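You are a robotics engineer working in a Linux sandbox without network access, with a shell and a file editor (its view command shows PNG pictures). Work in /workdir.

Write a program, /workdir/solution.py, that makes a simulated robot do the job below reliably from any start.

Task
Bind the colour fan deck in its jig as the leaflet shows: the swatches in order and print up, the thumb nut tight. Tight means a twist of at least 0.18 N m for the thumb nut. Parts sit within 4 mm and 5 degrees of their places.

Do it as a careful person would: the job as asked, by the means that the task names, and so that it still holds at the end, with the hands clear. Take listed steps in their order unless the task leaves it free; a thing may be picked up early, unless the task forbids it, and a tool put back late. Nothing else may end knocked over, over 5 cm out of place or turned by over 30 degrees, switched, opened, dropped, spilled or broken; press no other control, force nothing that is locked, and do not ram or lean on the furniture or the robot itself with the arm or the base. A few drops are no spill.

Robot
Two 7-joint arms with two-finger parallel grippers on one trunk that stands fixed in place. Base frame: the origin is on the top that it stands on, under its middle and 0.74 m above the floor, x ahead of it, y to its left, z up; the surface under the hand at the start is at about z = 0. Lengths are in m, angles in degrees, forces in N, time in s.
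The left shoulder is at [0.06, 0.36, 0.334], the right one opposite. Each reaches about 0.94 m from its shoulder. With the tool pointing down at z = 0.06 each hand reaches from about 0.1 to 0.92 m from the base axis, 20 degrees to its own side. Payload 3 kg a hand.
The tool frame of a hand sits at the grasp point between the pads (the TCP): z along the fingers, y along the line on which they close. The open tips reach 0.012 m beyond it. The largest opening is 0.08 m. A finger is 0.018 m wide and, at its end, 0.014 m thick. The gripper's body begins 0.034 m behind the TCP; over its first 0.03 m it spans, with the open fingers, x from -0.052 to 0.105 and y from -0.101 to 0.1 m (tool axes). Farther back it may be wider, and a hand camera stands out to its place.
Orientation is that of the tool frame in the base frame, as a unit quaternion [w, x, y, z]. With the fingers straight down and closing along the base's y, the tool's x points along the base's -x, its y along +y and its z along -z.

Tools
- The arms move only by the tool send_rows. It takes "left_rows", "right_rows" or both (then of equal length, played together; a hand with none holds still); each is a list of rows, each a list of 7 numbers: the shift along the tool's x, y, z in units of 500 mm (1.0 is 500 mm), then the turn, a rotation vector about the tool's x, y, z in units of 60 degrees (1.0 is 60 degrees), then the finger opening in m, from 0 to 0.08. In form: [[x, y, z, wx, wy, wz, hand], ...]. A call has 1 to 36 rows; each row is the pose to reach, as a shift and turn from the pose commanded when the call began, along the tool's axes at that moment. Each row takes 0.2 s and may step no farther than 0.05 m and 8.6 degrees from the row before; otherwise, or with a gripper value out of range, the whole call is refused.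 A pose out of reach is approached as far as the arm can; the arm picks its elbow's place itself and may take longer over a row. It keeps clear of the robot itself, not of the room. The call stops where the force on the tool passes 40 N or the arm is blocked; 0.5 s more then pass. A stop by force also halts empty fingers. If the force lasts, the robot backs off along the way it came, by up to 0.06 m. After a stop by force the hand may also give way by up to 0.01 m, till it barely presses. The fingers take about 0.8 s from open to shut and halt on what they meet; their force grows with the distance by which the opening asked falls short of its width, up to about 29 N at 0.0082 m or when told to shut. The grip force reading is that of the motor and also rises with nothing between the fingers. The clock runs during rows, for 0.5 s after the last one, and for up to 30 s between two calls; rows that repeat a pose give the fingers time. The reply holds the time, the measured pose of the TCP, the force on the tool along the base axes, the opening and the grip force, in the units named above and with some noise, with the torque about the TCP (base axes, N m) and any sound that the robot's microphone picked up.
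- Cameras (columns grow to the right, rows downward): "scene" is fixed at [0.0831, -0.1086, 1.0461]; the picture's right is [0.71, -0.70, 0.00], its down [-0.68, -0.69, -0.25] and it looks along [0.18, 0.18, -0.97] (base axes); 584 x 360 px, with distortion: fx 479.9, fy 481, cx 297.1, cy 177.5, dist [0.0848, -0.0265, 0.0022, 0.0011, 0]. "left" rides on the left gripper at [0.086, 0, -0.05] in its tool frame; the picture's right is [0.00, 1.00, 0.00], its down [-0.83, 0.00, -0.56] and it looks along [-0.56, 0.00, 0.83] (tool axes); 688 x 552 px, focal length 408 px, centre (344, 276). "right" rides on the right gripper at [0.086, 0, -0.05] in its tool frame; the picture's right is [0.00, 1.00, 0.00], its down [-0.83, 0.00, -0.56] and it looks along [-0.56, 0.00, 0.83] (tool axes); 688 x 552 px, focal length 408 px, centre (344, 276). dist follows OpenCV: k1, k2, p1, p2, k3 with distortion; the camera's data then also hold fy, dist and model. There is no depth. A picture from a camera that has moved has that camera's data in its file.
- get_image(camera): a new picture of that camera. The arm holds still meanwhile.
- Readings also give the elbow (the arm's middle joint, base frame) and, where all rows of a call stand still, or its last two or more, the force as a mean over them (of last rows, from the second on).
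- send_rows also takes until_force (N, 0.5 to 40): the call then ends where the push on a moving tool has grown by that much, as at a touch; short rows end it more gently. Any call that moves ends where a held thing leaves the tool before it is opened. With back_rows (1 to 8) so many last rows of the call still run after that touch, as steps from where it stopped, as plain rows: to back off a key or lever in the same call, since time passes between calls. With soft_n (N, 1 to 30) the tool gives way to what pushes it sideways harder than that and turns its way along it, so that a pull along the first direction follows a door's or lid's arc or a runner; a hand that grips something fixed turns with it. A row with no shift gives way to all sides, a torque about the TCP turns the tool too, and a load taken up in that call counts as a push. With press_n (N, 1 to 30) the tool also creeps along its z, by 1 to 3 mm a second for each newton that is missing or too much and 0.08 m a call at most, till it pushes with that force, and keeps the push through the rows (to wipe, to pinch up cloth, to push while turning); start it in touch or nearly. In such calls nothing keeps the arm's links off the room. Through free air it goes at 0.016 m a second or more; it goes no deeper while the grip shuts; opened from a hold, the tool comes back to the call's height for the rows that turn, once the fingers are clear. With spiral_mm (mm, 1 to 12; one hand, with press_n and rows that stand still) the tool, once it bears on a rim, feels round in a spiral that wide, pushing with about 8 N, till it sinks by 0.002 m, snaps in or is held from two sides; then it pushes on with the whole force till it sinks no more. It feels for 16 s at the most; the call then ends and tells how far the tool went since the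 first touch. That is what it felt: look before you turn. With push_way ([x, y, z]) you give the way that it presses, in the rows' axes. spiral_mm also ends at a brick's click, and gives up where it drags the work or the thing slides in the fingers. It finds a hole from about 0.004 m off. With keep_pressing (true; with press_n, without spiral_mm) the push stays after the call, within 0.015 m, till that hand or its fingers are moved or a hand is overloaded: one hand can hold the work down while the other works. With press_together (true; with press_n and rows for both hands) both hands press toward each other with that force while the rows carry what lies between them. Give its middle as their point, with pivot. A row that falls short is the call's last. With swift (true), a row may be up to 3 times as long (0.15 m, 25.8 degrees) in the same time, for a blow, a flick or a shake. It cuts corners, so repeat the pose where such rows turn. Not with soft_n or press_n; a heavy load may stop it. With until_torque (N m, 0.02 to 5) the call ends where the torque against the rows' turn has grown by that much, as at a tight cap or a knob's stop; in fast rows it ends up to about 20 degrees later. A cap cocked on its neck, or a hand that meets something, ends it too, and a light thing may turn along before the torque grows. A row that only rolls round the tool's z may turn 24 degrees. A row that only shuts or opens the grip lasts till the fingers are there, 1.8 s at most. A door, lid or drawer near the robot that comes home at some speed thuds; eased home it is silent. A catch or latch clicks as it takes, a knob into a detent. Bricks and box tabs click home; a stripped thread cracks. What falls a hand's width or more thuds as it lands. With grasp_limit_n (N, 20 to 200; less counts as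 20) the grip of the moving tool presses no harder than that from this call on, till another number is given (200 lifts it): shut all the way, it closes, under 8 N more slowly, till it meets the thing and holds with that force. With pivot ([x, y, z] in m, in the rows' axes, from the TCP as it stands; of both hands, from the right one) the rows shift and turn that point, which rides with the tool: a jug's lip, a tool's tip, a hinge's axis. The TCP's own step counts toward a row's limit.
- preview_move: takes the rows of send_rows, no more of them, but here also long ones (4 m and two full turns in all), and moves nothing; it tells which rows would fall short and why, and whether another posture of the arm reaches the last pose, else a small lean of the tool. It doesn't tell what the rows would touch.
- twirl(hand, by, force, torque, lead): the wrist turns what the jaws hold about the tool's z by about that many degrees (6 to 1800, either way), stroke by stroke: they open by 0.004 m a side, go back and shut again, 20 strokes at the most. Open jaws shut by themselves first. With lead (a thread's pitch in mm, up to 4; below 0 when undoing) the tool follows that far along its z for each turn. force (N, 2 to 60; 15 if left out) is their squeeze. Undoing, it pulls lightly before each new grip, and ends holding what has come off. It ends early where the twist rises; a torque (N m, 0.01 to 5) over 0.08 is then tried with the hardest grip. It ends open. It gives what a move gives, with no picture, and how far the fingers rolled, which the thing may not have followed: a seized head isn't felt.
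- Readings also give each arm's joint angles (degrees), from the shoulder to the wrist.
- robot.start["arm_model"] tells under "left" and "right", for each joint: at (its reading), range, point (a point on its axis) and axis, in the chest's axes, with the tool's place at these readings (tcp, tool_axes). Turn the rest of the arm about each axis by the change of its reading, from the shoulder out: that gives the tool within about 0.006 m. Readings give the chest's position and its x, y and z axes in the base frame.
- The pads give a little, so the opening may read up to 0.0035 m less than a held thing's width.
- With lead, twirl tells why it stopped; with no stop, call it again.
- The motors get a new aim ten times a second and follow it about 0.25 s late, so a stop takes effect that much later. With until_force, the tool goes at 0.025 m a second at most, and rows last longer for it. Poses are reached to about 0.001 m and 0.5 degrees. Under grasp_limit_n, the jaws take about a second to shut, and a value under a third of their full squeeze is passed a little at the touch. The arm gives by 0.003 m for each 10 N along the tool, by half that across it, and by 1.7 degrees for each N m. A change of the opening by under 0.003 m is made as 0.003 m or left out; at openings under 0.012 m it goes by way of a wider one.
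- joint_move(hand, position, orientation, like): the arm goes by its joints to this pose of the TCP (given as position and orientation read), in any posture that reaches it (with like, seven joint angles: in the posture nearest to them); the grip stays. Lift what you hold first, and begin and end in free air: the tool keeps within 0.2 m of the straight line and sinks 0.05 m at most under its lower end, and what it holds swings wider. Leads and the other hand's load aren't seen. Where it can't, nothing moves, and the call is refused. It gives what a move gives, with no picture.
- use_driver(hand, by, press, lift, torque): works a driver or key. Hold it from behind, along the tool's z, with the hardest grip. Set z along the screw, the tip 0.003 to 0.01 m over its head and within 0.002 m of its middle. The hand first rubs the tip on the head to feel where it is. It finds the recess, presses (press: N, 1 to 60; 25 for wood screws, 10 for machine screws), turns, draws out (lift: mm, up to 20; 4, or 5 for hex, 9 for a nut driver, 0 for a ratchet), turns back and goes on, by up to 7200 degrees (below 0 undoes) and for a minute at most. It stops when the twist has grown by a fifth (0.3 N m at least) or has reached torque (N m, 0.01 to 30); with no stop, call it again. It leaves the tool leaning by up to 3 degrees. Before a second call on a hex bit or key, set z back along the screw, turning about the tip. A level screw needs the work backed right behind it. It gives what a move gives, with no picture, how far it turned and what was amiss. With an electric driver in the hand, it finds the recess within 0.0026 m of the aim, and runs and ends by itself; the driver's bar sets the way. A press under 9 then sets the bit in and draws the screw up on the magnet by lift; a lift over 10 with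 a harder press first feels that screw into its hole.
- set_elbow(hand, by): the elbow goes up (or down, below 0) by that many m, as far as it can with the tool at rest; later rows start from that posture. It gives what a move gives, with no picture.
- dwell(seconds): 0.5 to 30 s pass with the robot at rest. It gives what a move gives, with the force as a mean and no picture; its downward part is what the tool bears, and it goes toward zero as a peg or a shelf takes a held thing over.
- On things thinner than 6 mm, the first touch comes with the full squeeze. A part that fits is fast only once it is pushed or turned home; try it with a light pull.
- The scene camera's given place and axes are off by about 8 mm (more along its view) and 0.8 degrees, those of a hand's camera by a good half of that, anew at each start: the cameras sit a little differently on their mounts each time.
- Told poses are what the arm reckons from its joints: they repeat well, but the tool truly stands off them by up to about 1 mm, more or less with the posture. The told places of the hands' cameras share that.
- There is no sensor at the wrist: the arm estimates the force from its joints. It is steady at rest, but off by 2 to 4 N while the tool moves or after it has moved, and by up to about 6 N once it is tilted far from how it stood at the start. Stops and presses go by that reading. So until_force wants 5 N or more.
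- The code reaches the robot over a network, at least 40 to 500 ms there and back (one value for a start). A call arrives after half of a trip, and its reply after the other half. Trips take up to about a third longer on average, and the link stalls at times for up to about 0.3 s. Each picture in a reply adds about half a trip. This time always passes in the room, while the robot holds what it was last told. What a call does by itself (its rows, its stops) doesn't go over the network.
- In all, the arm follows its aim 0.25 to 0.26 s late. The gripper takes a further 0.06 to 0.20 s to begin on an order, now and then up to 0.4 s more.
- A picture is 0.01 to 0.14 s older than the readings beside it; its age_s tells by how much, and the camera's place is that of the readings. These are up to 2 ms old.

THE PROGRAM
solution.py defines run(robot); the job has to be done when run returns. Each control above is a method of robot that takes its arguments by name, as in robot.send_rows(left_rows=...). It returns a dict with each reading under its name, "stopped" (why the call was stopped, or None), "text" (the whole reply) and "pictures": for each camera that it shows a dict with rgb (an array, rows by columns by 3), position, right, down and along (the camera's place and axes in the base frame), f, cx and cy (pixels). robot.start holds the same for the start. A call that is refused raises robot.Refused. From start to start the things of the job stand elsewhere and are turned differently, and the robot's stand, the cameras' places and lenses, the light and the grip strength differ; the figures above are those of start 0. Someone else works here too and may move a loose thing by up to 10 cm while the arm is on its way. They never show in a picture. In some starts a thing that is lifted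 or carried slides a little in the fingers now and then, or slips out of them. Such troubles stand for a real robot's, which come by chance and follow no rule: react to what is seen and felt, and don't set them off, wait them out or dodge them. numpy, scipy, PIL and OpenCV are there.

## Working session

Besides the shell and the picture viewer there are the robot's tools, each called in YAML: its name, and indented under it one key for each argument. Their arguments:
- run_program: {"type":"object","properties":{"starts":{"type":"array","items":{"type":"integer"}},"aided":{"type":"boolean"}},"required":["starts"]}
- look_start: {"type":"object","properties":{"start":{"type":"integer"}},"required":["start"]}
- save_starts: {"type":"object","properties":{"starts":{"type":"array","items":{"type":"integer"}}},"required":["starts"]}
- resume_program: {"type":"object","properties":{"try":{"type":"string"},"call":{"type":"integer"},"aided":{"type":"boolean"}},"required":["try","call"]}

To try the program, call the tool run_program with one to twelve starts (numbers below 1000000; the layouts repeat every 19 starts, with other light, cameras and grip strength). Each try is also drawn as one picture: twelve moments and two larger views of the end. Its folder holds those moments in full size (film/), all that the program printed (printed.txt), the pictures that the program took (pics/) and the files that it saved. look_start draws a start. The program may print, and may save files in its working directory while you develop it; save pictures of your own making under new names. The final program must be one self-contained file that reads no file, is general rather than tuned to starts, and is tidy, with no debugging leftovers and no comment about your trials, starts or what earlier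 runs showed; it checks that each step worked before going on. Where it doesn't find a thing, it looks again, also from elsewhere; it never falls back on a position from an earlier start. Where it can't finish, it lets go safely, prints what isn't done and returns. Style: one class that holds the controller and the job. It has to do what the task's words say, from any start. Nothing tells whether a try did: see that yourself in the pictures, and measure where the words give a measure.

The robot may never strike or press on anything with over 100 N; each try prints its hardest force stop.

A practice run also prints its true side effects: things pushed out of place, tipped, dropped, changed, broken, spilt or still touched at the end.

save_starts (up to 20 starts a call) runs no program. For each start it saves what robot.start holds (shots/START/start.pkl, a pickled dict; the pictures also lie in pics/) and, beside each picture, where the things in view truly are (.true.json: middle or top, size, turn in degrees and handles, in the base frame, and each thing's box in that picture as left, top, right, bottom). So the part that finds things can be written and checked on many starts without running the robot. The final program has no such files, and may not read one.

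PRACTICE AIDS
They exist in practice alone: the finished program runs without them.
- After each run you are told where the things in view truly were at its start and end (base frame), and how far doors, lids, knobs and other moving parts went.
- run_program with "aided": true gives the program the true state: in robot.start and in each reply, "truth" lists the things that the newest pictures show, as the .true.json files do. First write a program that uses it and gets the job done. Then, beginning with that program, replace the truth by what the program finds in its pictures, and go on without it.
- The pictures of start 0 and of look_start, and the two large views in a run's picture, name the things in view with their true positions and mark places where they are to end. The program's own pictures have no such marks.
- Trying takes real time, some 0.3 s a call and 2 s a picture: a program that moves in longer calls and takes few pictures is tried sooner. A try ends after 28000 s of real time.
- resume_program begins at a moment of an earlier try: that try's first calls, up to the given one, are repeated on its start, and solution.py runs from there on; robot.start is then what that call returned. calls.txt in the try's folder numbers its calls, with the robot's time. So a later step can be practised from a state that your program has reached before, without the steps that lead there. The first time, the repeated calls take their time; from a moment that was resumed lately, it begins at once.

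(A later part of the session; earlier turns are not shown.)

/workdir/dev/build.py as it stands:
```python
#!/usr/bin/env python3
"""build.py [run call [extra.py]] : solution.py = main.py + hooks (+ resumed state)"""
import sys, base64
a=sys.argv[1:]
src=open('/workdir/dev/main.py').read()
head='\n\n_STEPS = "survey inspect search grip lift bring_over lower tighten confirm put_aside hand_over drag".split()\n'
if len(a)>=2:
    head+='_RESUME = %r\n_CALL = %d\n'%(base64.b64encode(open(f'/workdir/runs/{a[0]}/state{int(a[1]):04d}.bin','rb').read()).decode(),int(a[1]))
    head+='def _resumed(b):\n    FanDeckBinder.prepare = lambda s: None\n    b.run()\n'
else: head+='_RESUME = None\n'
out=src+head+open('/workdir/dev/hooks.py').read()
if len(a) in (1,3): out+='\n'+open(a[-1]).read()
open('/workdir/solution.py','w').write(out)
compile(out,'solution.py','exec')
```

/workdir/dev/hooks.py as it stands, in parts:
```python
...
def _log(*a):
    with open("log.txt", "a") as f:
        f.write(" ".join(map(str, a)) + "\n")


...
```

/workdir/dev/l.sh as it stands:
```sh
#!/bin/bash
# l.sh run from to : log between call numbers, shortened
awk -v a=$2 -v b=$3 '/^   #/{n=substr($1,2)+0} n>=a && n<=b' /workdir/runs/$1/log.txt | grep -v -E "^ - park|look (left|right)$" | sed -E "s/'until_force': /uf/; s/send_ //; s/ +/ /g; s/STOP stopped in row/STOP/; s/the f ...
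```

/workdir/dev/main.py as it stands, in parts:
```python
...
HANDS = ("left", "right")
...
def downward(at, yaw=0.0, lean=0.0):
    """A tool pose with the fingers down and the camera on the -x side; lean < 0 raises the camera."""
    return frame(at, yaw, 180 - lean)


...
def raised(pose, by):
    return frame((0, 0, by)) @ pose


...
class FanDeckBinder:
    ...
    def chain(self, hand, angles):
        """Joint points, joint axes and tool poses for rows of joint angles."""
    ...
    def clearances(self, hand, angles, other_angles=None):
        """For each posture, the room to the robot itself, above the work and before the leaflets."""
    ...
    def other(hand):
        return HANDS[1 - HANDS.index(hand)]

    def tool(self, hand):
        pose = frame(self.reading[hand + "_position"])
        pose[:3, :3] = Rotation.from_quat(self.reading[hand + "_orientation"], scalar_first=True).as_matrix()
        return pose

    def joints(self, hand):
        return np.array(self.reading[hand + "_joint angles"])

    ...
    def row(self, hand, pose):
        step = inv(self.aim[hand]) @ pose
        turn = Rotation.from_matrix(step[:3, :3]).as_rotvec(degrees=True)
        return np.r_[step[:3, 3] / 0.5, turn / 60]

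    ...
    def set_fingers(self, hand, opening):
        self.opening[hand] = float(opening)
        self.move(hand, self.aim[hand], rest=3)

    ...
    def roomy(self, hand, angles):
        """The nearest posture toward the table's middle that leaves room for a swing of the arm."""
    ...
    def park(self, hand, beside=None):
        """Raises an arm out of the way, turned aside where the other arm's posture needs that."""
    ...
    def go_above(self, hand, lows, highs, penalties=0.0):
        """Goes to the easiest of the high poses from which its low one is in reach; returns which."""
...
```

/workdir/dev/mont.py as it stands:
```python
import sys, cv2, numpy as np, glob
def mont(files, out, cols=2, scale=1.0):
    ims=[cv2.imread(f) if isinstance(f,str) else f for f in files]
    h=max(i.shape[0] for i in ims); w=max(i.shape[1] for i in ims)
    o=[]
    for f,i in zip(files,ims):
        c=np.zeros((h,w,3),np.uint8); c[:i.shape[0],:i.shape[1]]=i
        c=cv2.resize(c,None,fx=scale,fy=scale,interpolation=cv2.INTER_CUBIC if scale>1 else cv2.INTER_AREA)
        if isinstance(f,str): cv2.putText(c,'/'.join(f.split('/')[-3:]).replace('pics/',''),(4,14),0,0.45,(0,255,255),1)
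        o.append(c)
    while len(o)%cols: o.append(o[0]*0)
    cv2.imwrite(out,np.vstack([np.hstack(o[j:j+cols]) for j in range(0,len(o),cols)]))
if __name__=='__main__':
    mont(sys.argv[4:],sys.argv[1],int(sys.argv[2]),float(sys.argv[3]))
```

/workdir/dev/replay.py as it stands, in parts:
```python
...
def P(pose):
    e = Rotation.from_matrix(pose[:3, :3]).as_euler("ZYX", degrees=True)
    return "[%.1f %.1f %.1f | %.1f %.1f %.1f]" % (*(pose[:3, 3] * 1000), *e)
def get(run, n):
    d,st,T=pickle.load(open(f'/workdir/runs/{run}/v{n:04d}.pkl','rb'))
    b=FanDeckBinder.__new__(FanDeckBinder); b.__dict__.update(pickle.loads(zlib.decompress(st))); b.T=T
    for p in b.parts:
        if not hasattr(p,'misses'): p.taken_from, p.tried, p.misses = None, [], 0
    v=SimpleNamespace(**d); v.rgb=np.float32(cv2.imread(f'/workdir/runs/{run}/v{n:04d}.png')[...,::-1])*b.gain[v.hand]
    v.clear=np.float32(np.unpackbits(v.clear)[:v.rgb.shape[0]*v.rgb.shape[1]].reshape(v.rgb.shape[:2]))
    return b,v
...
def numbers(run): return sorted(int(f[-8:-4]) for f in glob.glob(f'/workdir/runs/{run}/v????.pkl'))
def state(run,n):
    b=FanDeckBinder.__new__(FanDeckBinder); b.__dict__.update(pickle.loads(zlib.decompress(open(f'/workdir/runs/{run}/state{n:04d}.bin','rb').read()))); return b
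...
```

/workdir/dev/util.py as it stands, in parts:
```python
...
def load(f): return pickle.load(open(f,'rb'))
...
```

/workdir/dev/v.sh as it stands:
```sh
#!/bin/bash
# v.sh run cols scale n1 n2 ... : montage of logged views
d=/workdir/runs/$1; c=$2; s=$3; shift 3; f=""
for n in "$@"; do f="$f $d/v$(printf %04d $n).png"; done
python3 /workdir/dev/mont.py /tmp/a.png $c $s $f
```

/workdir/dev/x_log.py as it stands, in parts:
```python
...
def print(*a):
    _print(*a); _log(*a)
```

```bash
cd /workdir/dev; python3 - <<'E'
import pickle,numpy as np
T=pickle.load(open('truth.pkl','rb'))
for k in sorted(T):
    t=T[k]
    if isinstance(t,list): t={x['name']:x for x in t}
    print(k,[(n[:5],(np.array(t[n]['centre'] if isinstance(t[n],dict) else t[n])[:2]*1000).round().tolist()) for n in t if any(s in n for s in('nut','collar','back cover'))])
E
```

```text
0 [('back ', [391.0, 36.0]), ('space', [332.0, 310.0]), ('thumb', [464.0, -284.0])]
1 [('back ', [132.0, -98.0]), ('thumb', [483.0, -401.0]), ('space', [113.0, -24.0])]
2 [('back ', [226.0, 343.0]), ('space', [216.0, 395.0]), ('thumb', [59.0, 152.0])]
3 [('back ', [414.0, -187.0]), ('space', [466.0, -45.0]), ('thumb', [448.0, -390.0])]
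4 [('back ', [305.0, 37.0]), ('space', [454.0, 344.0]), ('thumb', [544.0, -266.0])]
5 [('back ', [199.0, -147.0]), ('space', [500.0, 4.0]), ('thumb', [418.0, -30.0])]
6 [('back ', [243.0, -81.0]), ('space', [512.0, 0.0]), ('thumb', [138.0, -215.0])]
7 [('back ', [464.0, -115.0]), ('space', [437.0, 50.0]), ('thumb', [157.0, -261.0])]
8 [('back ', [368.0, 19.0]), ('thumb', [142.0, 155.0]), ('space', [49.0, 210.0])]
9 [('back ', [178.0, -243.0]), ('space', [196.0, 109.0]), ('thumb', [346.0, -192.0])]
10 [('back ', [194.0, -242.0]), ('space', [453.0, -151.0]), ('thumb', [556.0, -407.0])]
11 [('space', [545.0, 229.0]), ('thumb', [451.0, -96.0]), ('back ', [135.0, -51.0])]
12 [('back ', [210.0, -117.0]), ('space', [129.0, -118.0]), ('thumb', [404.0, -336.0])]
13 [('space', [283.0, 37.0]), ('thumb', [501.0, 2.0]), ('back ', [168.0, 20.0])]
14 [('back ', [121.0, 118.0]), ('space', [399.0, 22.0]), ('thumb', [475.0, -34.0])]
15 [('back ', [365.0, 124.0]), ('space', [468.0, 324.0]), ('thumb', [422.0, -255.0])]
16 [('back ', [265.0, -236.0]), ('space', [479.0, -137.0]), ('thumb', [399.0, -400.0])]
17 [('back ', [368.0, -58.0]), ('space', [204.0, -131.0]), ('thumb', [579.0, -427.0])]
18 [('back ', [159.0, -66.0]), ('space', [431.0, 112.0]), ('thumb', [434.0, -77.0])]
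```

```bash
cd /workdir/dev; ls ../runs/032_start26/film; ls ../runs/032_start26 | grep -E "^v03[89].*png" | tr '\n' ' '; grep "preview" ../runs/032_start26/log.txt | sed -E 's/^ *#[0-9]+ //' | sort | uniq -c | sort -rn | cut -c1-330 | head -12; grep -h "INSPECTED thumb" ../runs/032_start26/log.txt | head -3; grep -h "fit thumb" ../runs/032_start26/log.txt | head -3;  ./v.sh 032_start26 2 1 386 389
```

```text
00_0s.png
01_60s.png
02_162s.png
03_255s.png
04_492s.png
05_753s.png
06_1035s.png
07_1277s.png
08_1749s.png
09_2149s.png
10_2782s.png
11_3080s.png
v0384.png v0389.png      40 preview left hand would fall short: row 2 (row 2: the arm would meet the robot's body; short by 0.086 m and 0.0 degrees; no clear posture reaches the last pose from here; it does with the tool turned by [-14.0, 4.0, 0.0] degrees about the base axes)
     36 preview left hand would fall short: row 2 (row 2: the arm would meet the robot's body; short by 0.084 m and 0.0 degrees; no clear posture reaches the last pose from here; it does with the tool turned by [-15.0, 0.0, 2.0] degrees about the base axes)
     30 preview left hand would fall short: row 2 (row 2: the arm would meet the robot's body; short by 0.086 m and 0.0 degrees; no clear posture reaches the last pose from here; it does with the tool turned by [-13.0, 8.0, 2.0] degrees about the base axes)
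     24 preview left hand would fall short: row 2 (row 2: the arm would meet the robot's body; short by 0.085 m and 0.0 degrees; no clear posture reaches the last pose from here; it does with the tool turned by [-15.0, 0.0, 2.0] degrees about the base axes)
     15 preview left hand would fall short: row 2 (row 2: the arm would meet the robot's body; short by 0.087 m and 0.0 degrees; no clear posture reaches the last pose from here; it does with the tool turned by [0.0, 14.0, -4.0] degrees about the base axes)
     12 preview left hand would fall short: row 2 (row 2: the arm would meet the robot's body; short by 0.085 m and 0.0 degrees; no clear posture reaches the last pose from here; it does with the tool turned by [-14.0, 4.0, 0.0] degrees about the base axes)
      8 preview left hand would fall short: row 2 (row 2: the arm would meet the robot's body; short by 0.085 m and 0.0 degrees; no clear posture reaches the last pose from here; it does with the tool turned by [-13.0, 8.0, 2.0] degrees about the base axes)
      8 preview left hand would fall short: row 2 (row 2: the arm would meet the robot's body; short by 0.068 m and 0.0 degrees; no clear posture reaches the last pose from here; it does with the tool turned by [-13.0, -7.0, 4.0] degrees about the base axes)
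      7 preview left hand would fall short: row 2 (row 2: the arm would meet the robot's body; short by 0.087 m and 0.0 degrees; no clear posture reaches the last pose from here; it does with the tool turned by [-14.0, 0.0, 4.0] degrees about the base axes)
      7 preview left hand would fall short: row 2 (row 2: the arm would meet the robot's body; short by 0.069 m and 0.0 degrees; no clear posture reaches the last pose from here; it does with the tool turned by [7.0, 13.0, -4.0] degrees about the base axes)
      6 preview left hand would fall short: row 2 (row 2: the arm would meet the robot's body; short by 0.067 m and 0.0 degrees; no clear posture reaches the last pose from here; it does with the tool turned by [7.0, 13.0, -4.0] degrees about the base axes)
      5 preview left hand would fall short: row 2 (row 2: the arm would meet the robot's body; short by 0.067 m and 0.0 degrees; no clear posture reaches the last pose from here; it does with the tool turned by [-13.0, -7.0, 4.0] degrees about the base axes)
  INSPECTED thumb nut [157.3 -260.8 13.7 | 0.0 -0.4 -0.9] view 389
  INSPECTED thumb nut [157.4 -260.6 13.7 | 0.0 -0.4 -0.7] view 453
  INSPECTED thumb nut [157.3 -260.6 13.8 | 0.0 -0.4 -0.9] view 522
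  fit thumb nut v[4] [159.0 -260.0 14.9 | -0.0 -0.0 0.0] share 1.00 moved 1.0 mm 0.0 deg vs truth [2.  1.  1.4]
  fit thumb nut v[4] [306.4 42.9 15.0 | -0.0 0.0 0.0] share 0.48 moved 1.8 mm 0.0 deg vs truth [149.4 303.9   1.5]
  fit thumb nut v[11] [223.9 82.0 15.0 | 0.0 0.0 -0.0] share 0.27 moved 1.3 mm 0.0 deg vs truth [ 66.9 343.    1.5][ WARN:0@0.009] global loadsave.cpp:275 findDecoder imread_('/workdir/runs/032_start26/v0386.png'): can't open/read file: check file path/integrity
Traceback (most recent call last):
  File "/workdir/dev/mont.py", line 14, in <module>
    mont(sys.argv[4:],sys.argv[1],int(sys.argv[2]),float(sys.argv[3]))
    ~~~~^^^^^^^^^^^^^^^^^^^^^^^^^^^^^^^^^^^^^^^^^^^^^^^^^^^^^^^^^^^^^^
  File "/workdir/dev/mont.py", line 4, in mont
    h=max(i.shape[0] for i in ims); w=max(i.shape[1] for i in ims)
  File "/workdir/dev/mont.py", line 4, in <genexpr>
    h=max(i.shape[0] for i in ims); w=max(i.shape[1] for i in ims)
          ^^^^^^^
AttributeError: 'NoneType' object has no attribute 'shape'
```

View /workdir/runs/032_start26/film.png

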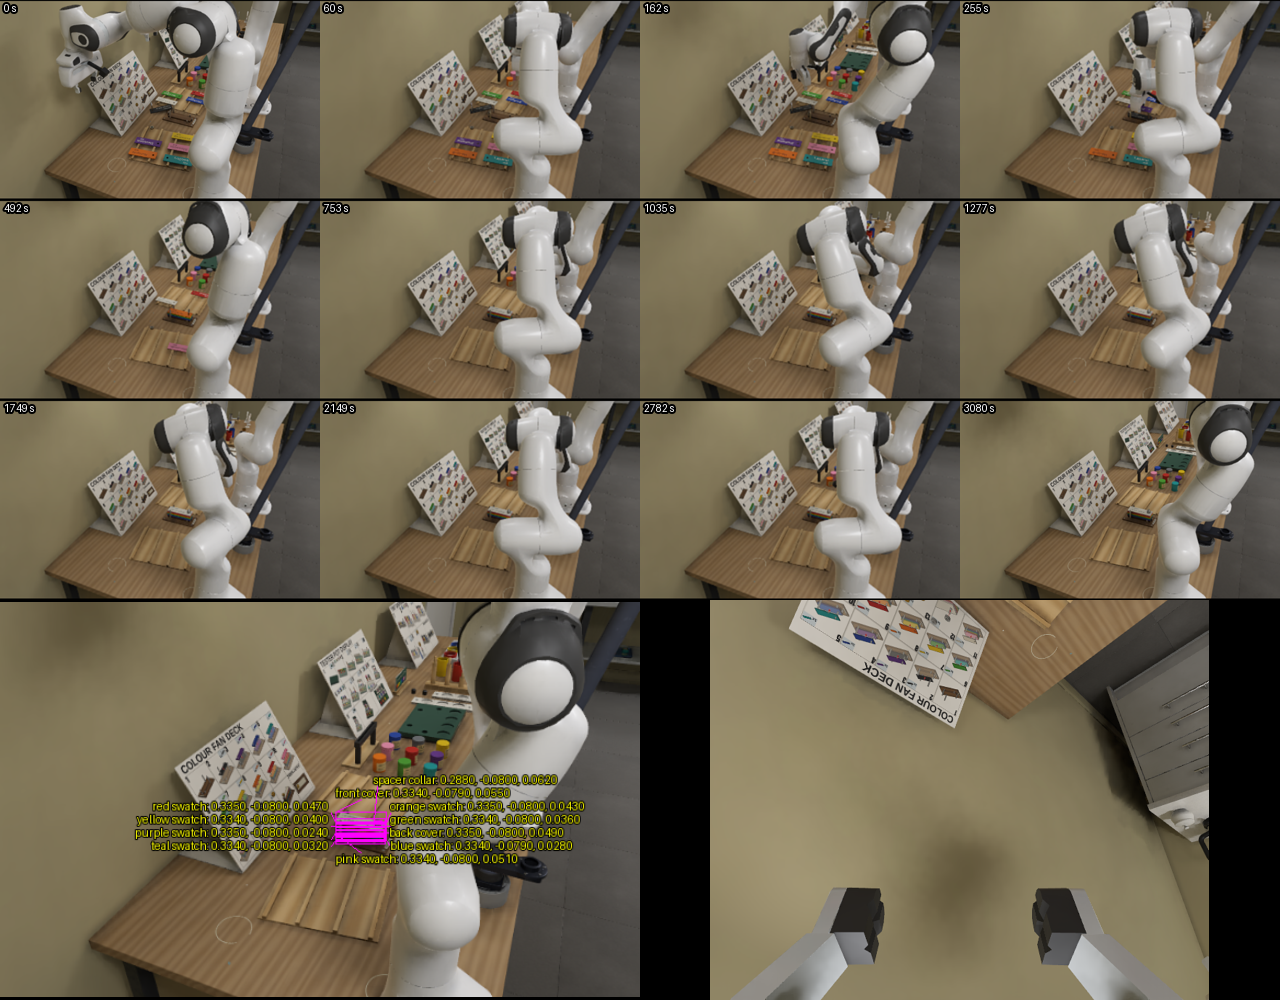

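```bash
cd /workdir/dev; ./v.sh 032_start26 2 0.9 384 389
```

```text
(no output)
```

View /tmp/a.png

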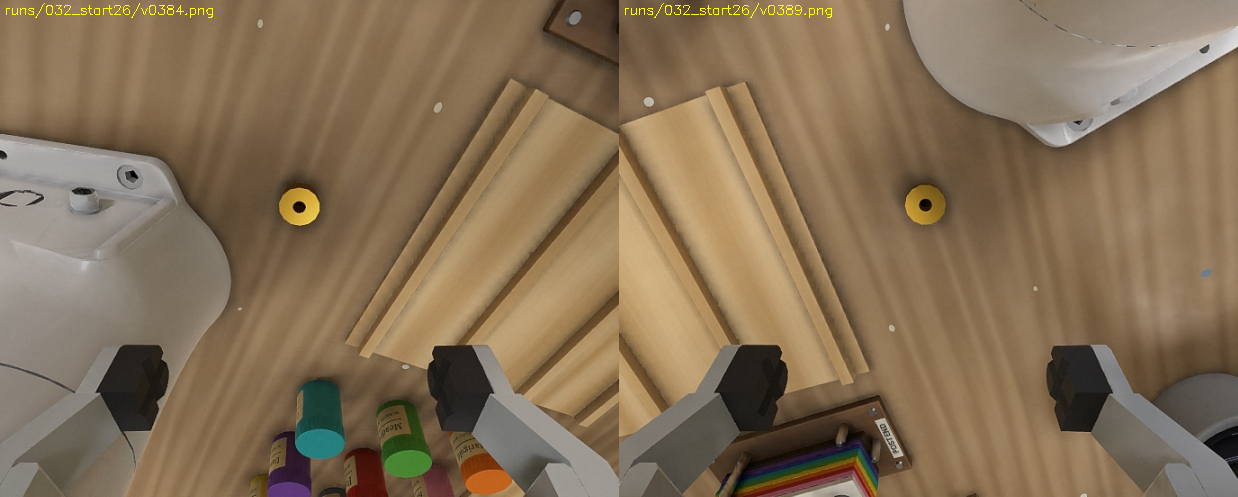

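```bash
cd /workdir/dev; cat > x_sweep.py <<'E'
def _resumed(b):
    import re
    nut = b.parts[-1]
    at = np.array([0.1573, -0.2608, 0.0142])
    b.park("right")
    hi = [downward((0.25, -0.17, 0.16), 45)]
    b.go_above("left", hi, hi)
    out = []
    def ask(hand, *poses):
        rows = [[*b.row(hand, p).tolist(), 0.035] for p in poses]
        return b.robot.preview_move(**{hand + "_rows": rows})["text"]
    b.set_fingers("left", 0.035)
    base = np.array([0.06, -0.36, 0.0142])
    t0 = _time.time()
    for az in (45, 10, 80):
        u = np.array([np.cos(np.radians(az)), np.sin(np.radians(az)), 0])
        for dy in (0, 30, 60, 90, 120, 150, 180) if az == 45 else (0, 90, 180):
            for lean in (-60, -45, -30, -15, 0, 10, 20, 30):
                yaw = az - dy
                a, c = downward(base + 0.3 * u, yaw, lean), downward(base + 0.08 * u, yaw, lean)
                txt = ask("left", raised(a, 0.1), a, c)
                out.append((az, yaw, lean, txt))
                _log("SW", az, dy, lean, re.findall(r"row (\d): ([^;]*); short by ([\d.]+)", txt), "%.0f" % (_time.time() - t0))
    _pk.dump(out, open("sweep.pkl", "wb"))
E
./build.py 032_start26 379 x_sweep.py
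```

```text
(no output)
```

resume_program:
  try: "032_start26"
  call: 379
  aided: true

```text
start 26: the program ran to its end; ended at 714 s after 106 calls; force stops 0; side effects: none; picture: runs/033_start26/film.png
truly, at the start (base frame, m): back cover middle [0.464, -0.115, 0.038], turned 125.0 degrees; purple swatch middle [0.404, 0.157, 0.016], turned -82.0 degrees; blue swatch middle [0.296, -0.261, 0.016], turned -93.0 degrees; teal swatch middle [0.235, 0.209, 0.016], turned 98.0 degrees; green swatch middle [0.456, -0.268, 0.016], turned -93.0 degrees; yellow swatch middle [0.256, 0.06, 0.016], turned -82.0 degrees; orange swatch middle [0.394, 0.231, 0.016], turned -82.0 degrees; red swatch middle [0.293, -0.336, 0.016], turned 87.0 degrees; pink swatch middle [0.246, 0.135, 0.016], turned -82.0 degrees; front cover middle [0.46, -0.193, 0.016], turned -93.0 degrees; spacer collar middle [0.437, 0.05, 0.01], turned 142.0 degrees; leaflet middle [0.644, -0.051, 0.133], turned -90.0 degrees; sign arch middle [0.479, -0.52, 0.048], turned -90.0 degrees; ribbed drying board middle [0.376, -0.265, 0.007], turned -93.0 degrees; orange tester pot middle [0.404, -0.441, 0.026], turned -120.0 degrees; arch holder middle [0.495, -0.52, 0.011], turned -90.0 degrees
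truly, at the end (base frame, m): back cover middle [0.335, -0.08, 0.049], turned -90.0 degrees; purple swatch middle [0.335, -0.08, 0.024], turned -90.0 degrees; blue swatch middle [0.334, -0.079, 0.028], turned -90.0 degrees; teal swatch middle [0.334, -0.08, 0.032], turned -90.0 degrees; green swatch middle [0.334, -0.08, 0.036], turned -90.0 degrees; yellow swatch middle [0.334, -0.08, 0.04], turned -90.0 degrees; orange swatch middle [0.335, -0.08, 0.043], turned -90.0 degrees; red swatch middle [0.335, -0.08, 0.047], turned -90.0 degrees; pink swatch middle [0.334, -0.08, 0.051], turned -90.0 degrees; front cover middle [0.334, -0.079, 0.055], turned -90.0 degrees; spacer collar middle [0.288, -0.08, 0.062], turned 122.0 degrees; ribbed drying board middle [0.376, -0.265, 0.007], turned -93.0 degrees; green tester pot middle [0.322, -0.441, 0.026], turned -105.0 degrees; orange tester pot middle [0.404, -0.441, 0.026], turned -120.0 degrees; ribbed drying board middle [0.325, 0.146, 0.007], turned -82.0 degrees; purple tester pot middle [0.24, -0.523, 0.026], turned -85.0 degrees
```

```bash
cd /workdir/dev; python3 - <<'E'
import pickle,re,collections
o=pickle.load(open('../runs/033_start26/sweep.pkl','rb'))
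print(o[0][3]); print(o[4][3])
tab=collections.OrderedDict()
for az,yaw,lean,t in o:
    m=re.findall(r"row (\d): ([^;]*); short by ([\d.]+)",t)
    s='ok' if not m else ('%3.0f'%(80+float(m[-1][2])*1000)+('' if 'body' in m[-1][1] else '?')+('' if m[0][0]=='3' else '!'+m[0][0]))
    tab.setdefault((az,az-yaw),[]).append('%7s'%s)
print(' '*11,*['%7d'%l for l in (-60, -45, -30, -15, 0, 10, 20, 30)])
for k,v in tab.items(): print('%-11s'%(k,),*v)
print(collections.Counter(x[1] for *_,t in o for x in re.findall(r"row (\d): ([^;]*); short by ([\d.]+)",t)))
E
```

```text
left hand would fall short: row 3 (row 3: the arm would meet the robot's body; short by 0.032 m and 0.0 degrees; no clear posture reaches the last pose from here; it does with the tool turned by [-23.0, 8.0, 18.0] degrees about the base axes)
left hand would fall short: row 3 (row 3: the arm would meet the robot's body; short by 0.135 m and 0.0 degrees; no clear posture reaches the last pose from here)
                -60     -45     -30     -15       0      10      20      30
(45, 0)         112     139     165     193     215     226     231   84?!1
(45, 30)        116     140    161?    190?     195     202     205     217
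(45, 60)        146     158    178?     190     193     201     213     223
(45, 90)       200?     202    212?    215?     209     208     206     205
(45, 120)      256?     233     223    206?     193     186     178     169
(45, 150)     94?!1   94?!1     213     180     158     151     143     134
(45, 180)    112?!1  108?!1   124!1  125?!1     158  125?!1    139?   122!1
(10, 0)      160?!2     136     164    209?     217     223     231     234
(10, 90)     156?!1  138?!1  109?!1     211     208     207     205     204
(10, 180)    212?!1  219?!1  224?!1  227?!1  229?!1  230?!1  230?!1  236?!1
(80, 0)       160!2   149!2   141!2   140!2   128!1   147!1   159!1   167!1
(80, 90)        201     202     204     207     208   120!2   139!2   180!2
(80, 180)    167?!1  133?!1  121?!1    196?    87!2   120!2   140!2   141!2
Counter({"the arm would meet the robot's body": 71, 'the arm would meet the other arm': 27, 'the arm is stretched': 6})
```

```bash
cd /workdir/dev; ./l.sh 032_start21 519 526 200 | grep -v "^ fit" | head -24; echo ...; ./l.sh 032_start21 560 800 175 | grep -v -E "^ fit|in hand" | awk '{ if ($0 ~ /REFUSED/) {r++; next} if (r) {print "   (" r " refused)"; r=0} print }' | sed -E 's/ F \[.*op/ op/' | grep -E "refused|SETBACK|Trying|INSPECT|grasp|^ - |preview|STOP" | cut -c1-200 | head -90
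```

```text
 #519 811s r {uf9} at [288.1 371.3 72.6] F [0.2, 1.0, 1.5] op 0.0170 g 27 
 in hand [1.5 0.5 5.4 | 15.2 10.3 -177.6]
 #521 813s r at [288. 371.1 72.3] F [-0.1, 0.8, 0.3] op 0.0300 g 0 
 - confirm right spacer collar call 521
 #522 814s r at [287.9 371.2 135. ] F [1.0, 2.2, -0.3] op 0.0300 g 0 
== install thumb nut call 523 clock 814.5 real 733 cpu 94
 - inspect thumb nut call 523
 #523 joint_move REFUSED it found no way there; nothing moved {'position': [0.374, 0.329, 0.835], 'like': [-19.054, -25.823, 15.556, 68.344, -0.177, 112.559, 16.344]}
 #524 817s joint l at [464.6 171.3 398.7] F [-1.5, -2.9, -2.6] op 0.0800 g 0 
 #524 joint_move REFUSED it found no way there; nothing moved {'position': [0.374, 0.329, 0.835], 'like': [-19.054, -25.823, 15.556, 68.344, -0.177, 112.559, 16.344]}
 #524 joint_move REFUSED it found no way there; nothing moved {'position': [0.475, 0.349, 0.651], 'like': [-10.573, -26.355, 9.345, 100.653, 1.233, 93.012, 8.811]}
 #525 818s joint l at [464.9 171.5 398.7] F [-1.4, -2.2, -2.9] op 0.0800 g 0 
 #525 joint_move REFUSED it found no way there; nothing moved {'position': [0.475, 0.349, 0.651], 'like': [-10.573, -26.305, 9.345, 100.603, 1.233, 93.062, 8.811]}
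 #525 joint_move REFUSED it found no way there; nothing moved {'position': [0.475, 0.349, 0.651], 'like': [-10.573, -26.305, 9.345, 100.603, 1.233, 93.062, 8.811]}
 #526 819s joint l at [464.8 171.5 398.8] F [-1.4, -2.2, -2.8] op 0.0800 g 0 
 #526 joint_move REFUSED it found no way there; nothing moved {'position': [0.475, 0.349, 0.651], 'like': [-10.573, -26.305, 9.345, 100.603, 1.233, 93.062, 8.811]}
 #526 joint_move REFUSED it found no way there; nothing moved {'position': [0.521, 0.366, 0.597], 'like': [-42.808, -20.588, 34.759, 97.711, 4.949, 94.93, 11.997]}
...
   (1 refused)
 INSPECTED thumb nut [59.2 151.6 14.6 | -0.0 0.1 -0.2] view 585
 grasp ('right', '[0.0 0.0 0.5 | -75.0 0.0 180.0]', 'crowd 0.0', 'direct')
 - grip right thumb nut call 593
SETBACK in grip the thumb nut is no longer where it was
Trying again: the thumb nut is no longer where it was.
 - search thumb nut call 598
 - inspect thumb nut call 608
   (5 refused)
 INSPECTED thumb nut [19.2 205.1 14.1 | 0.0 -0.7 -0.9] view 639
 - inspect spacer collar call 639
   (1 refused)
   (1 refused)
 INSPECTED spacer collar [287.4 371.3 67.0 | -0.0 -0.0 -0.0] view 651
 grasp ('right', '[0.0 0.0 1.5 | -90.0 10.0 180.0]', 'crowd 0.0', 'direct')
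   (1 refused)
   (1 refused)
 grasp ('right', '[0.0 0.0 1.5 | -120.0 10.0 -180.0]', 'crowd 0.0', 'direct')
   (1 refused)
   (1 refused)
 grasp ('right', '[0.0 0.0 1.5 | -90.0 10.0 180.0]', 'crowd 0.0', 'direct')
   (1 refused)
   (1 refused)
 grasp ('right', '[0.0 0.0 1.5 | -120.0 10.0 -180.0]', 'crowd 0.0', 'direct')
   (1 refused)
   (1 refused)
 grasp ('right', '[0.0 0.0 1.5 | -60.0 10.0 180.0]', 'crowd 0.0', 'direct')
   (1 refused)
   (1 refused)
 grasp ('right', '[0.0 0.0 1.5 | -90.0 10.0 180.0]', 'crowd 0.0', 'direct')
   (1 refused)
   (1 refused)
 grasp ('right', '[0.0 0.0 1.5 | -120.0 10.0 -180.0]', 'crowd 0.0', 'direct')
   (1 refused)
   (1 refused)
 grasp ('right', '[0.0 0.0 2.4 | 120.0 -33.0 180.0]', 'crowd 0.0', 'REGRASP')
   (1 refused)
   (1 refused)
 - drag thumb nut call 666
   (1 refused)
   (2 refused)
   (1 refused)
   (1 refused)
   (2 refused)
   (1 refused)
 #684 preview left hand would fall short: row 2 (row 2: the arm would meet the robot's body; short by 0.085 m and 0.0 degrees; no clear posture reaches the last pose from here
SETBACK in drag no arm gets at the thumb nut
Trying again: no arm gets at the thumb nut.
 - search thumb nut call 684
   (2 refused)
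   (1 refused)
 - inspect thumb nut call 703
   (5 refused)
 INSPECTED thumb nut [19.3 205.0 14.8 | 0.0 -0.1 -0.4] view 734
 - inspect spacer collar call 734
   (1 refused)
   (1 refused)
 INSPECTED spacer collar [287.3 371.1 67.2 | -0.0 0.0 -0.0] view 746
 grasp ('right', '[0.0 0.0 1.5 | -90.0 10.0 180.0]', 'crowd 0.0', 'direct')
   (1 refused)
   (1 refused)
 grasp ('right', '[0.0 0.0 1.5 | -120.0 10.0 -180.0]', 'crowd 0.0', 'direct')
   (1 refused)
   (1 refused)
 grasp ('right', '[0.0 0.0 1.5 | -90.0 10.0 180.0]', 'crowd 0.0', 'direct')
   (1 refused)
   (1 refused)
 grasp ('right', '[0.0 0.0 1.5 | -120.0 10.0 -180.0]', 'crowd 0.0', 'direct')
   (1 refused)
   (1 refused)
 grasp ('right', '[0.0 0.0 1.5 | -60.0 10.0 180.0]', 'crowd 0.0', 'direct')
   (1 refused)
   (1 refused)
 grasp ('right', '[0.0 0.0 1.5 | -90.0 10.0 180.0]', 'crowd 0.0', 'direct')
   (1 refused)
   (1 refused)
 grasp ('left', '[0.0 0.0 0.5 | -120.0 0.0 -180.0]', 'crowd 0.0', 'direct')
 #766 preview left hand would fall short: row 2 (row 2: the arm would meet the robot's body; short by 0.091 m and 0.0 degrees; no clear posture reaches the last pose from here
 grasp ('right', '[0.0 0.0 1.5 | -120.0 10.0 -180.0]', 'crowd 0.0', 'direct')
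 - grip right thumb nut call 774
 - lift right call 782
 - bring_over right call 784
 - lower right call 792
 - tighten right call 799
```

```bash
cd /workdir/dev; python3 - <<'E'
from replay import *
b=state('032_start21',523)
for h in HANDS:
    print(h,b.joints(h),P(b.tool(h)),b.clearances(h,b.joints(h)[None],b.joints(b.other(h))), b.clearances(h,b.joints(h)[None]))
    r=b.roomy(h,b.joints(h)); print(' roomy',r.round(),P(b.chain(h,r[None])[2][0]),b.clearances(h,r[None],b.joints(b.other(h))))
for n in numbers('032_start21'):
    if 520<n<780:
        b,v=get('032_start21',n); h=v.hand
        print(n,h,b.joints(h).round(),P(b.tool(h)),b.clearances(h,b.joints(h)[None],b.joints(b.other(h)))[0,0].round(3),'other',b.joints(b.other(h)).round()[:4], np.round(b.T['thumb nut']['centre'],3))
E
grep -c REFUSED ../runs/032*/log.txt
```

```text
left [ 19.1 -25.1   0.4  70.1   0.2 109.9  -0.4] [362.1 250.3 834.8 | 159.9 25.1 179.8] [[0.067 0.167 0.298]] [[0.205 0.167 0.298]]
 roomy [ 19. -25.   0.  70.   0. 110.  -0.] [362.3 251.1 835.0 | 159.9 25.1 179.8] [[0.067 0.167 0.298]]
right [ 72.9  48.    1.2  77.8 -10.6  46.6  45.3] [287.9 371.2 135.0 | -144.8 10.6 -179.6] [[0.031 0.03  0.238]] [[0.031 0.03  0.238]]
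 roomy [ 72.  43.   1.  86. -11.  43.  45.] [296.2 343.3 134.1 | -144.8 10.6 -179.7] [[0.049 0.03  0.235]]
523 right [ 73.  48.   1.  78. -11.  47.  45.] [287.9 371.2 135.0 | -144.8 10.6 -179.6] 0.031 other [ 19. -25.   0.  70.] [0.059 0.152 0.007]
570 right [ 63.  26.   2. 117.  47.  70.  35.] [163.1 151.8 131.2 | 179.8 -50.1 180.0] 0.07 other [ 38. -25.   1.  70.] [0.059 0.152 0.007]
577 left [ 35. -59.  63. 172.  52.  76. -24.] [69.3 136.0 170.2 | 110.0 -15.1 179.9] 0.038 other [-20. -25.   0.  70.] [0.059 0.152 0.007]
585 left [  66.  -17.   -6.  168. -153.  -29. -102.] [74.0 163.8 170.0 | -138.2 -15.0 -180.0] 0.038 other [-20. -25.   0.  70.] [0.059 0.152 0.007]
595 right [ 53.  20.  36. 134. -22.  32.   1.] [59.5 151.5 112.4 | -74.8 -0.4 -180.0] 0.045 other [-43. -25.  -1.  70.] [0.059 0.152 0.007]
597 right [ 56.  32.  30. 131. -38.  26.  12.] [58.4 150.7 39.7 | -74.8 -0.4 -180.0] 0.032 other [-43. -25.  -1.  70.] [0.02  0.205 0.007]
608 right [ 79.  -3.   5. 127.  23.  60.  71.] [65.6 150.7 300.7 | 179.7 -19.9 -179.8] 0.015 other [-70. -25.   0.  70.] [0.02  0.205 0.007]
614 right [101.  12.  -9. 133.  28.  27. 111.] [32.2 193.1 168.5 | 138.1 -15.1 179.9] 0.031 other [-70. -25.   0.  70.] [0.02  0.205 0.007]
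639 right [  24.   33.   70.  131.  -65.   39. -112.] [14.6 188.8 168.8 | 72.1 -15.1 180.0] 0.02 other [-75. -25.   2.  70.] [0.02  0.205 0.007]
648 right [ 84.  51. -19.  66.  21.  64. 105.] [278.9 378.0 184.1 | 137.9 -5.0 -179.8] 0.063 other [ -0. -25.   0.  70.] [0.02  0.205 0.007]
651 right [71. 51.  3. 62.  0. 71. 31.] [279.3 363.0 183.6 | -138.1 -4.8 -179.9] 0.077 other [ -0. -25.   0.  70.] [0.02  0.205 0.007]
703 left [ 74. -42.  -6. 162.  13.  90.  28.] [81.9 154.1 291.9 | 140.3 -33.8 179.7] 0.08 other [-20. -25.  -0.  70.] [0.02  0.205 0.007]
711 right [  26.   27.   64.  134.  -44.   25. -168.] [26.9 188.6 168.6 | 110.2 -15.0 180.0] 0.035 other [-43. -25.  -1.  70.] [0.02  0.205 0.007]
734 right [  25.   31.   69.  132.  -63.   37. -112.] [16.8 188.8 168.5 | 72.0 -15.1 180.0] 0.02 other [-75. -25.   2.  70.] [0.02  0.205 0.007]
743 right [ 84.  50. -18.  66.  21.  64. 105.] [278.3 377.9 183.9 | 138.1 -5.1 179.9] 0.062 other [ -0. -25.   0.  70.] [0.02  0.205 0.007]
746 right [71. 51.  3. 62.  0. 71. 30.] [279.3 363.2 183.5 | -138.0 -4.9 180.0] 0.077 other [ -0. -25.   0.  70.] [0.02  0.205 0.007]
776 right [ 54.  27.  39. 126. -46.  31.  68.] [19.9 204.9 113.2 | -120.0 9.8 -179.6] 0.024 other [-43. -25.  -1.  70.] [0.02  0.205 0.007]
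778 right [ 55.  39.  36. 123. -63.  29.  81.] [16.8 200.4 40.2 | -120.1 9.9 -179.6] 0.022 other [-43. -25.  -1.  70.] [0.02  0.205 0.007]
../runs/032_start20/log.txt:0
../runs/032_start21/log.txt:131
../runs/032_start23/log.txt:0
../runs/032_start24/log.txt:0
../runs/032_start26/log.txt:0
../runs/032_start27/log.txt:2
../runs/032_start33/log.txt:2
../runs/032_start34/log.txt:0
```

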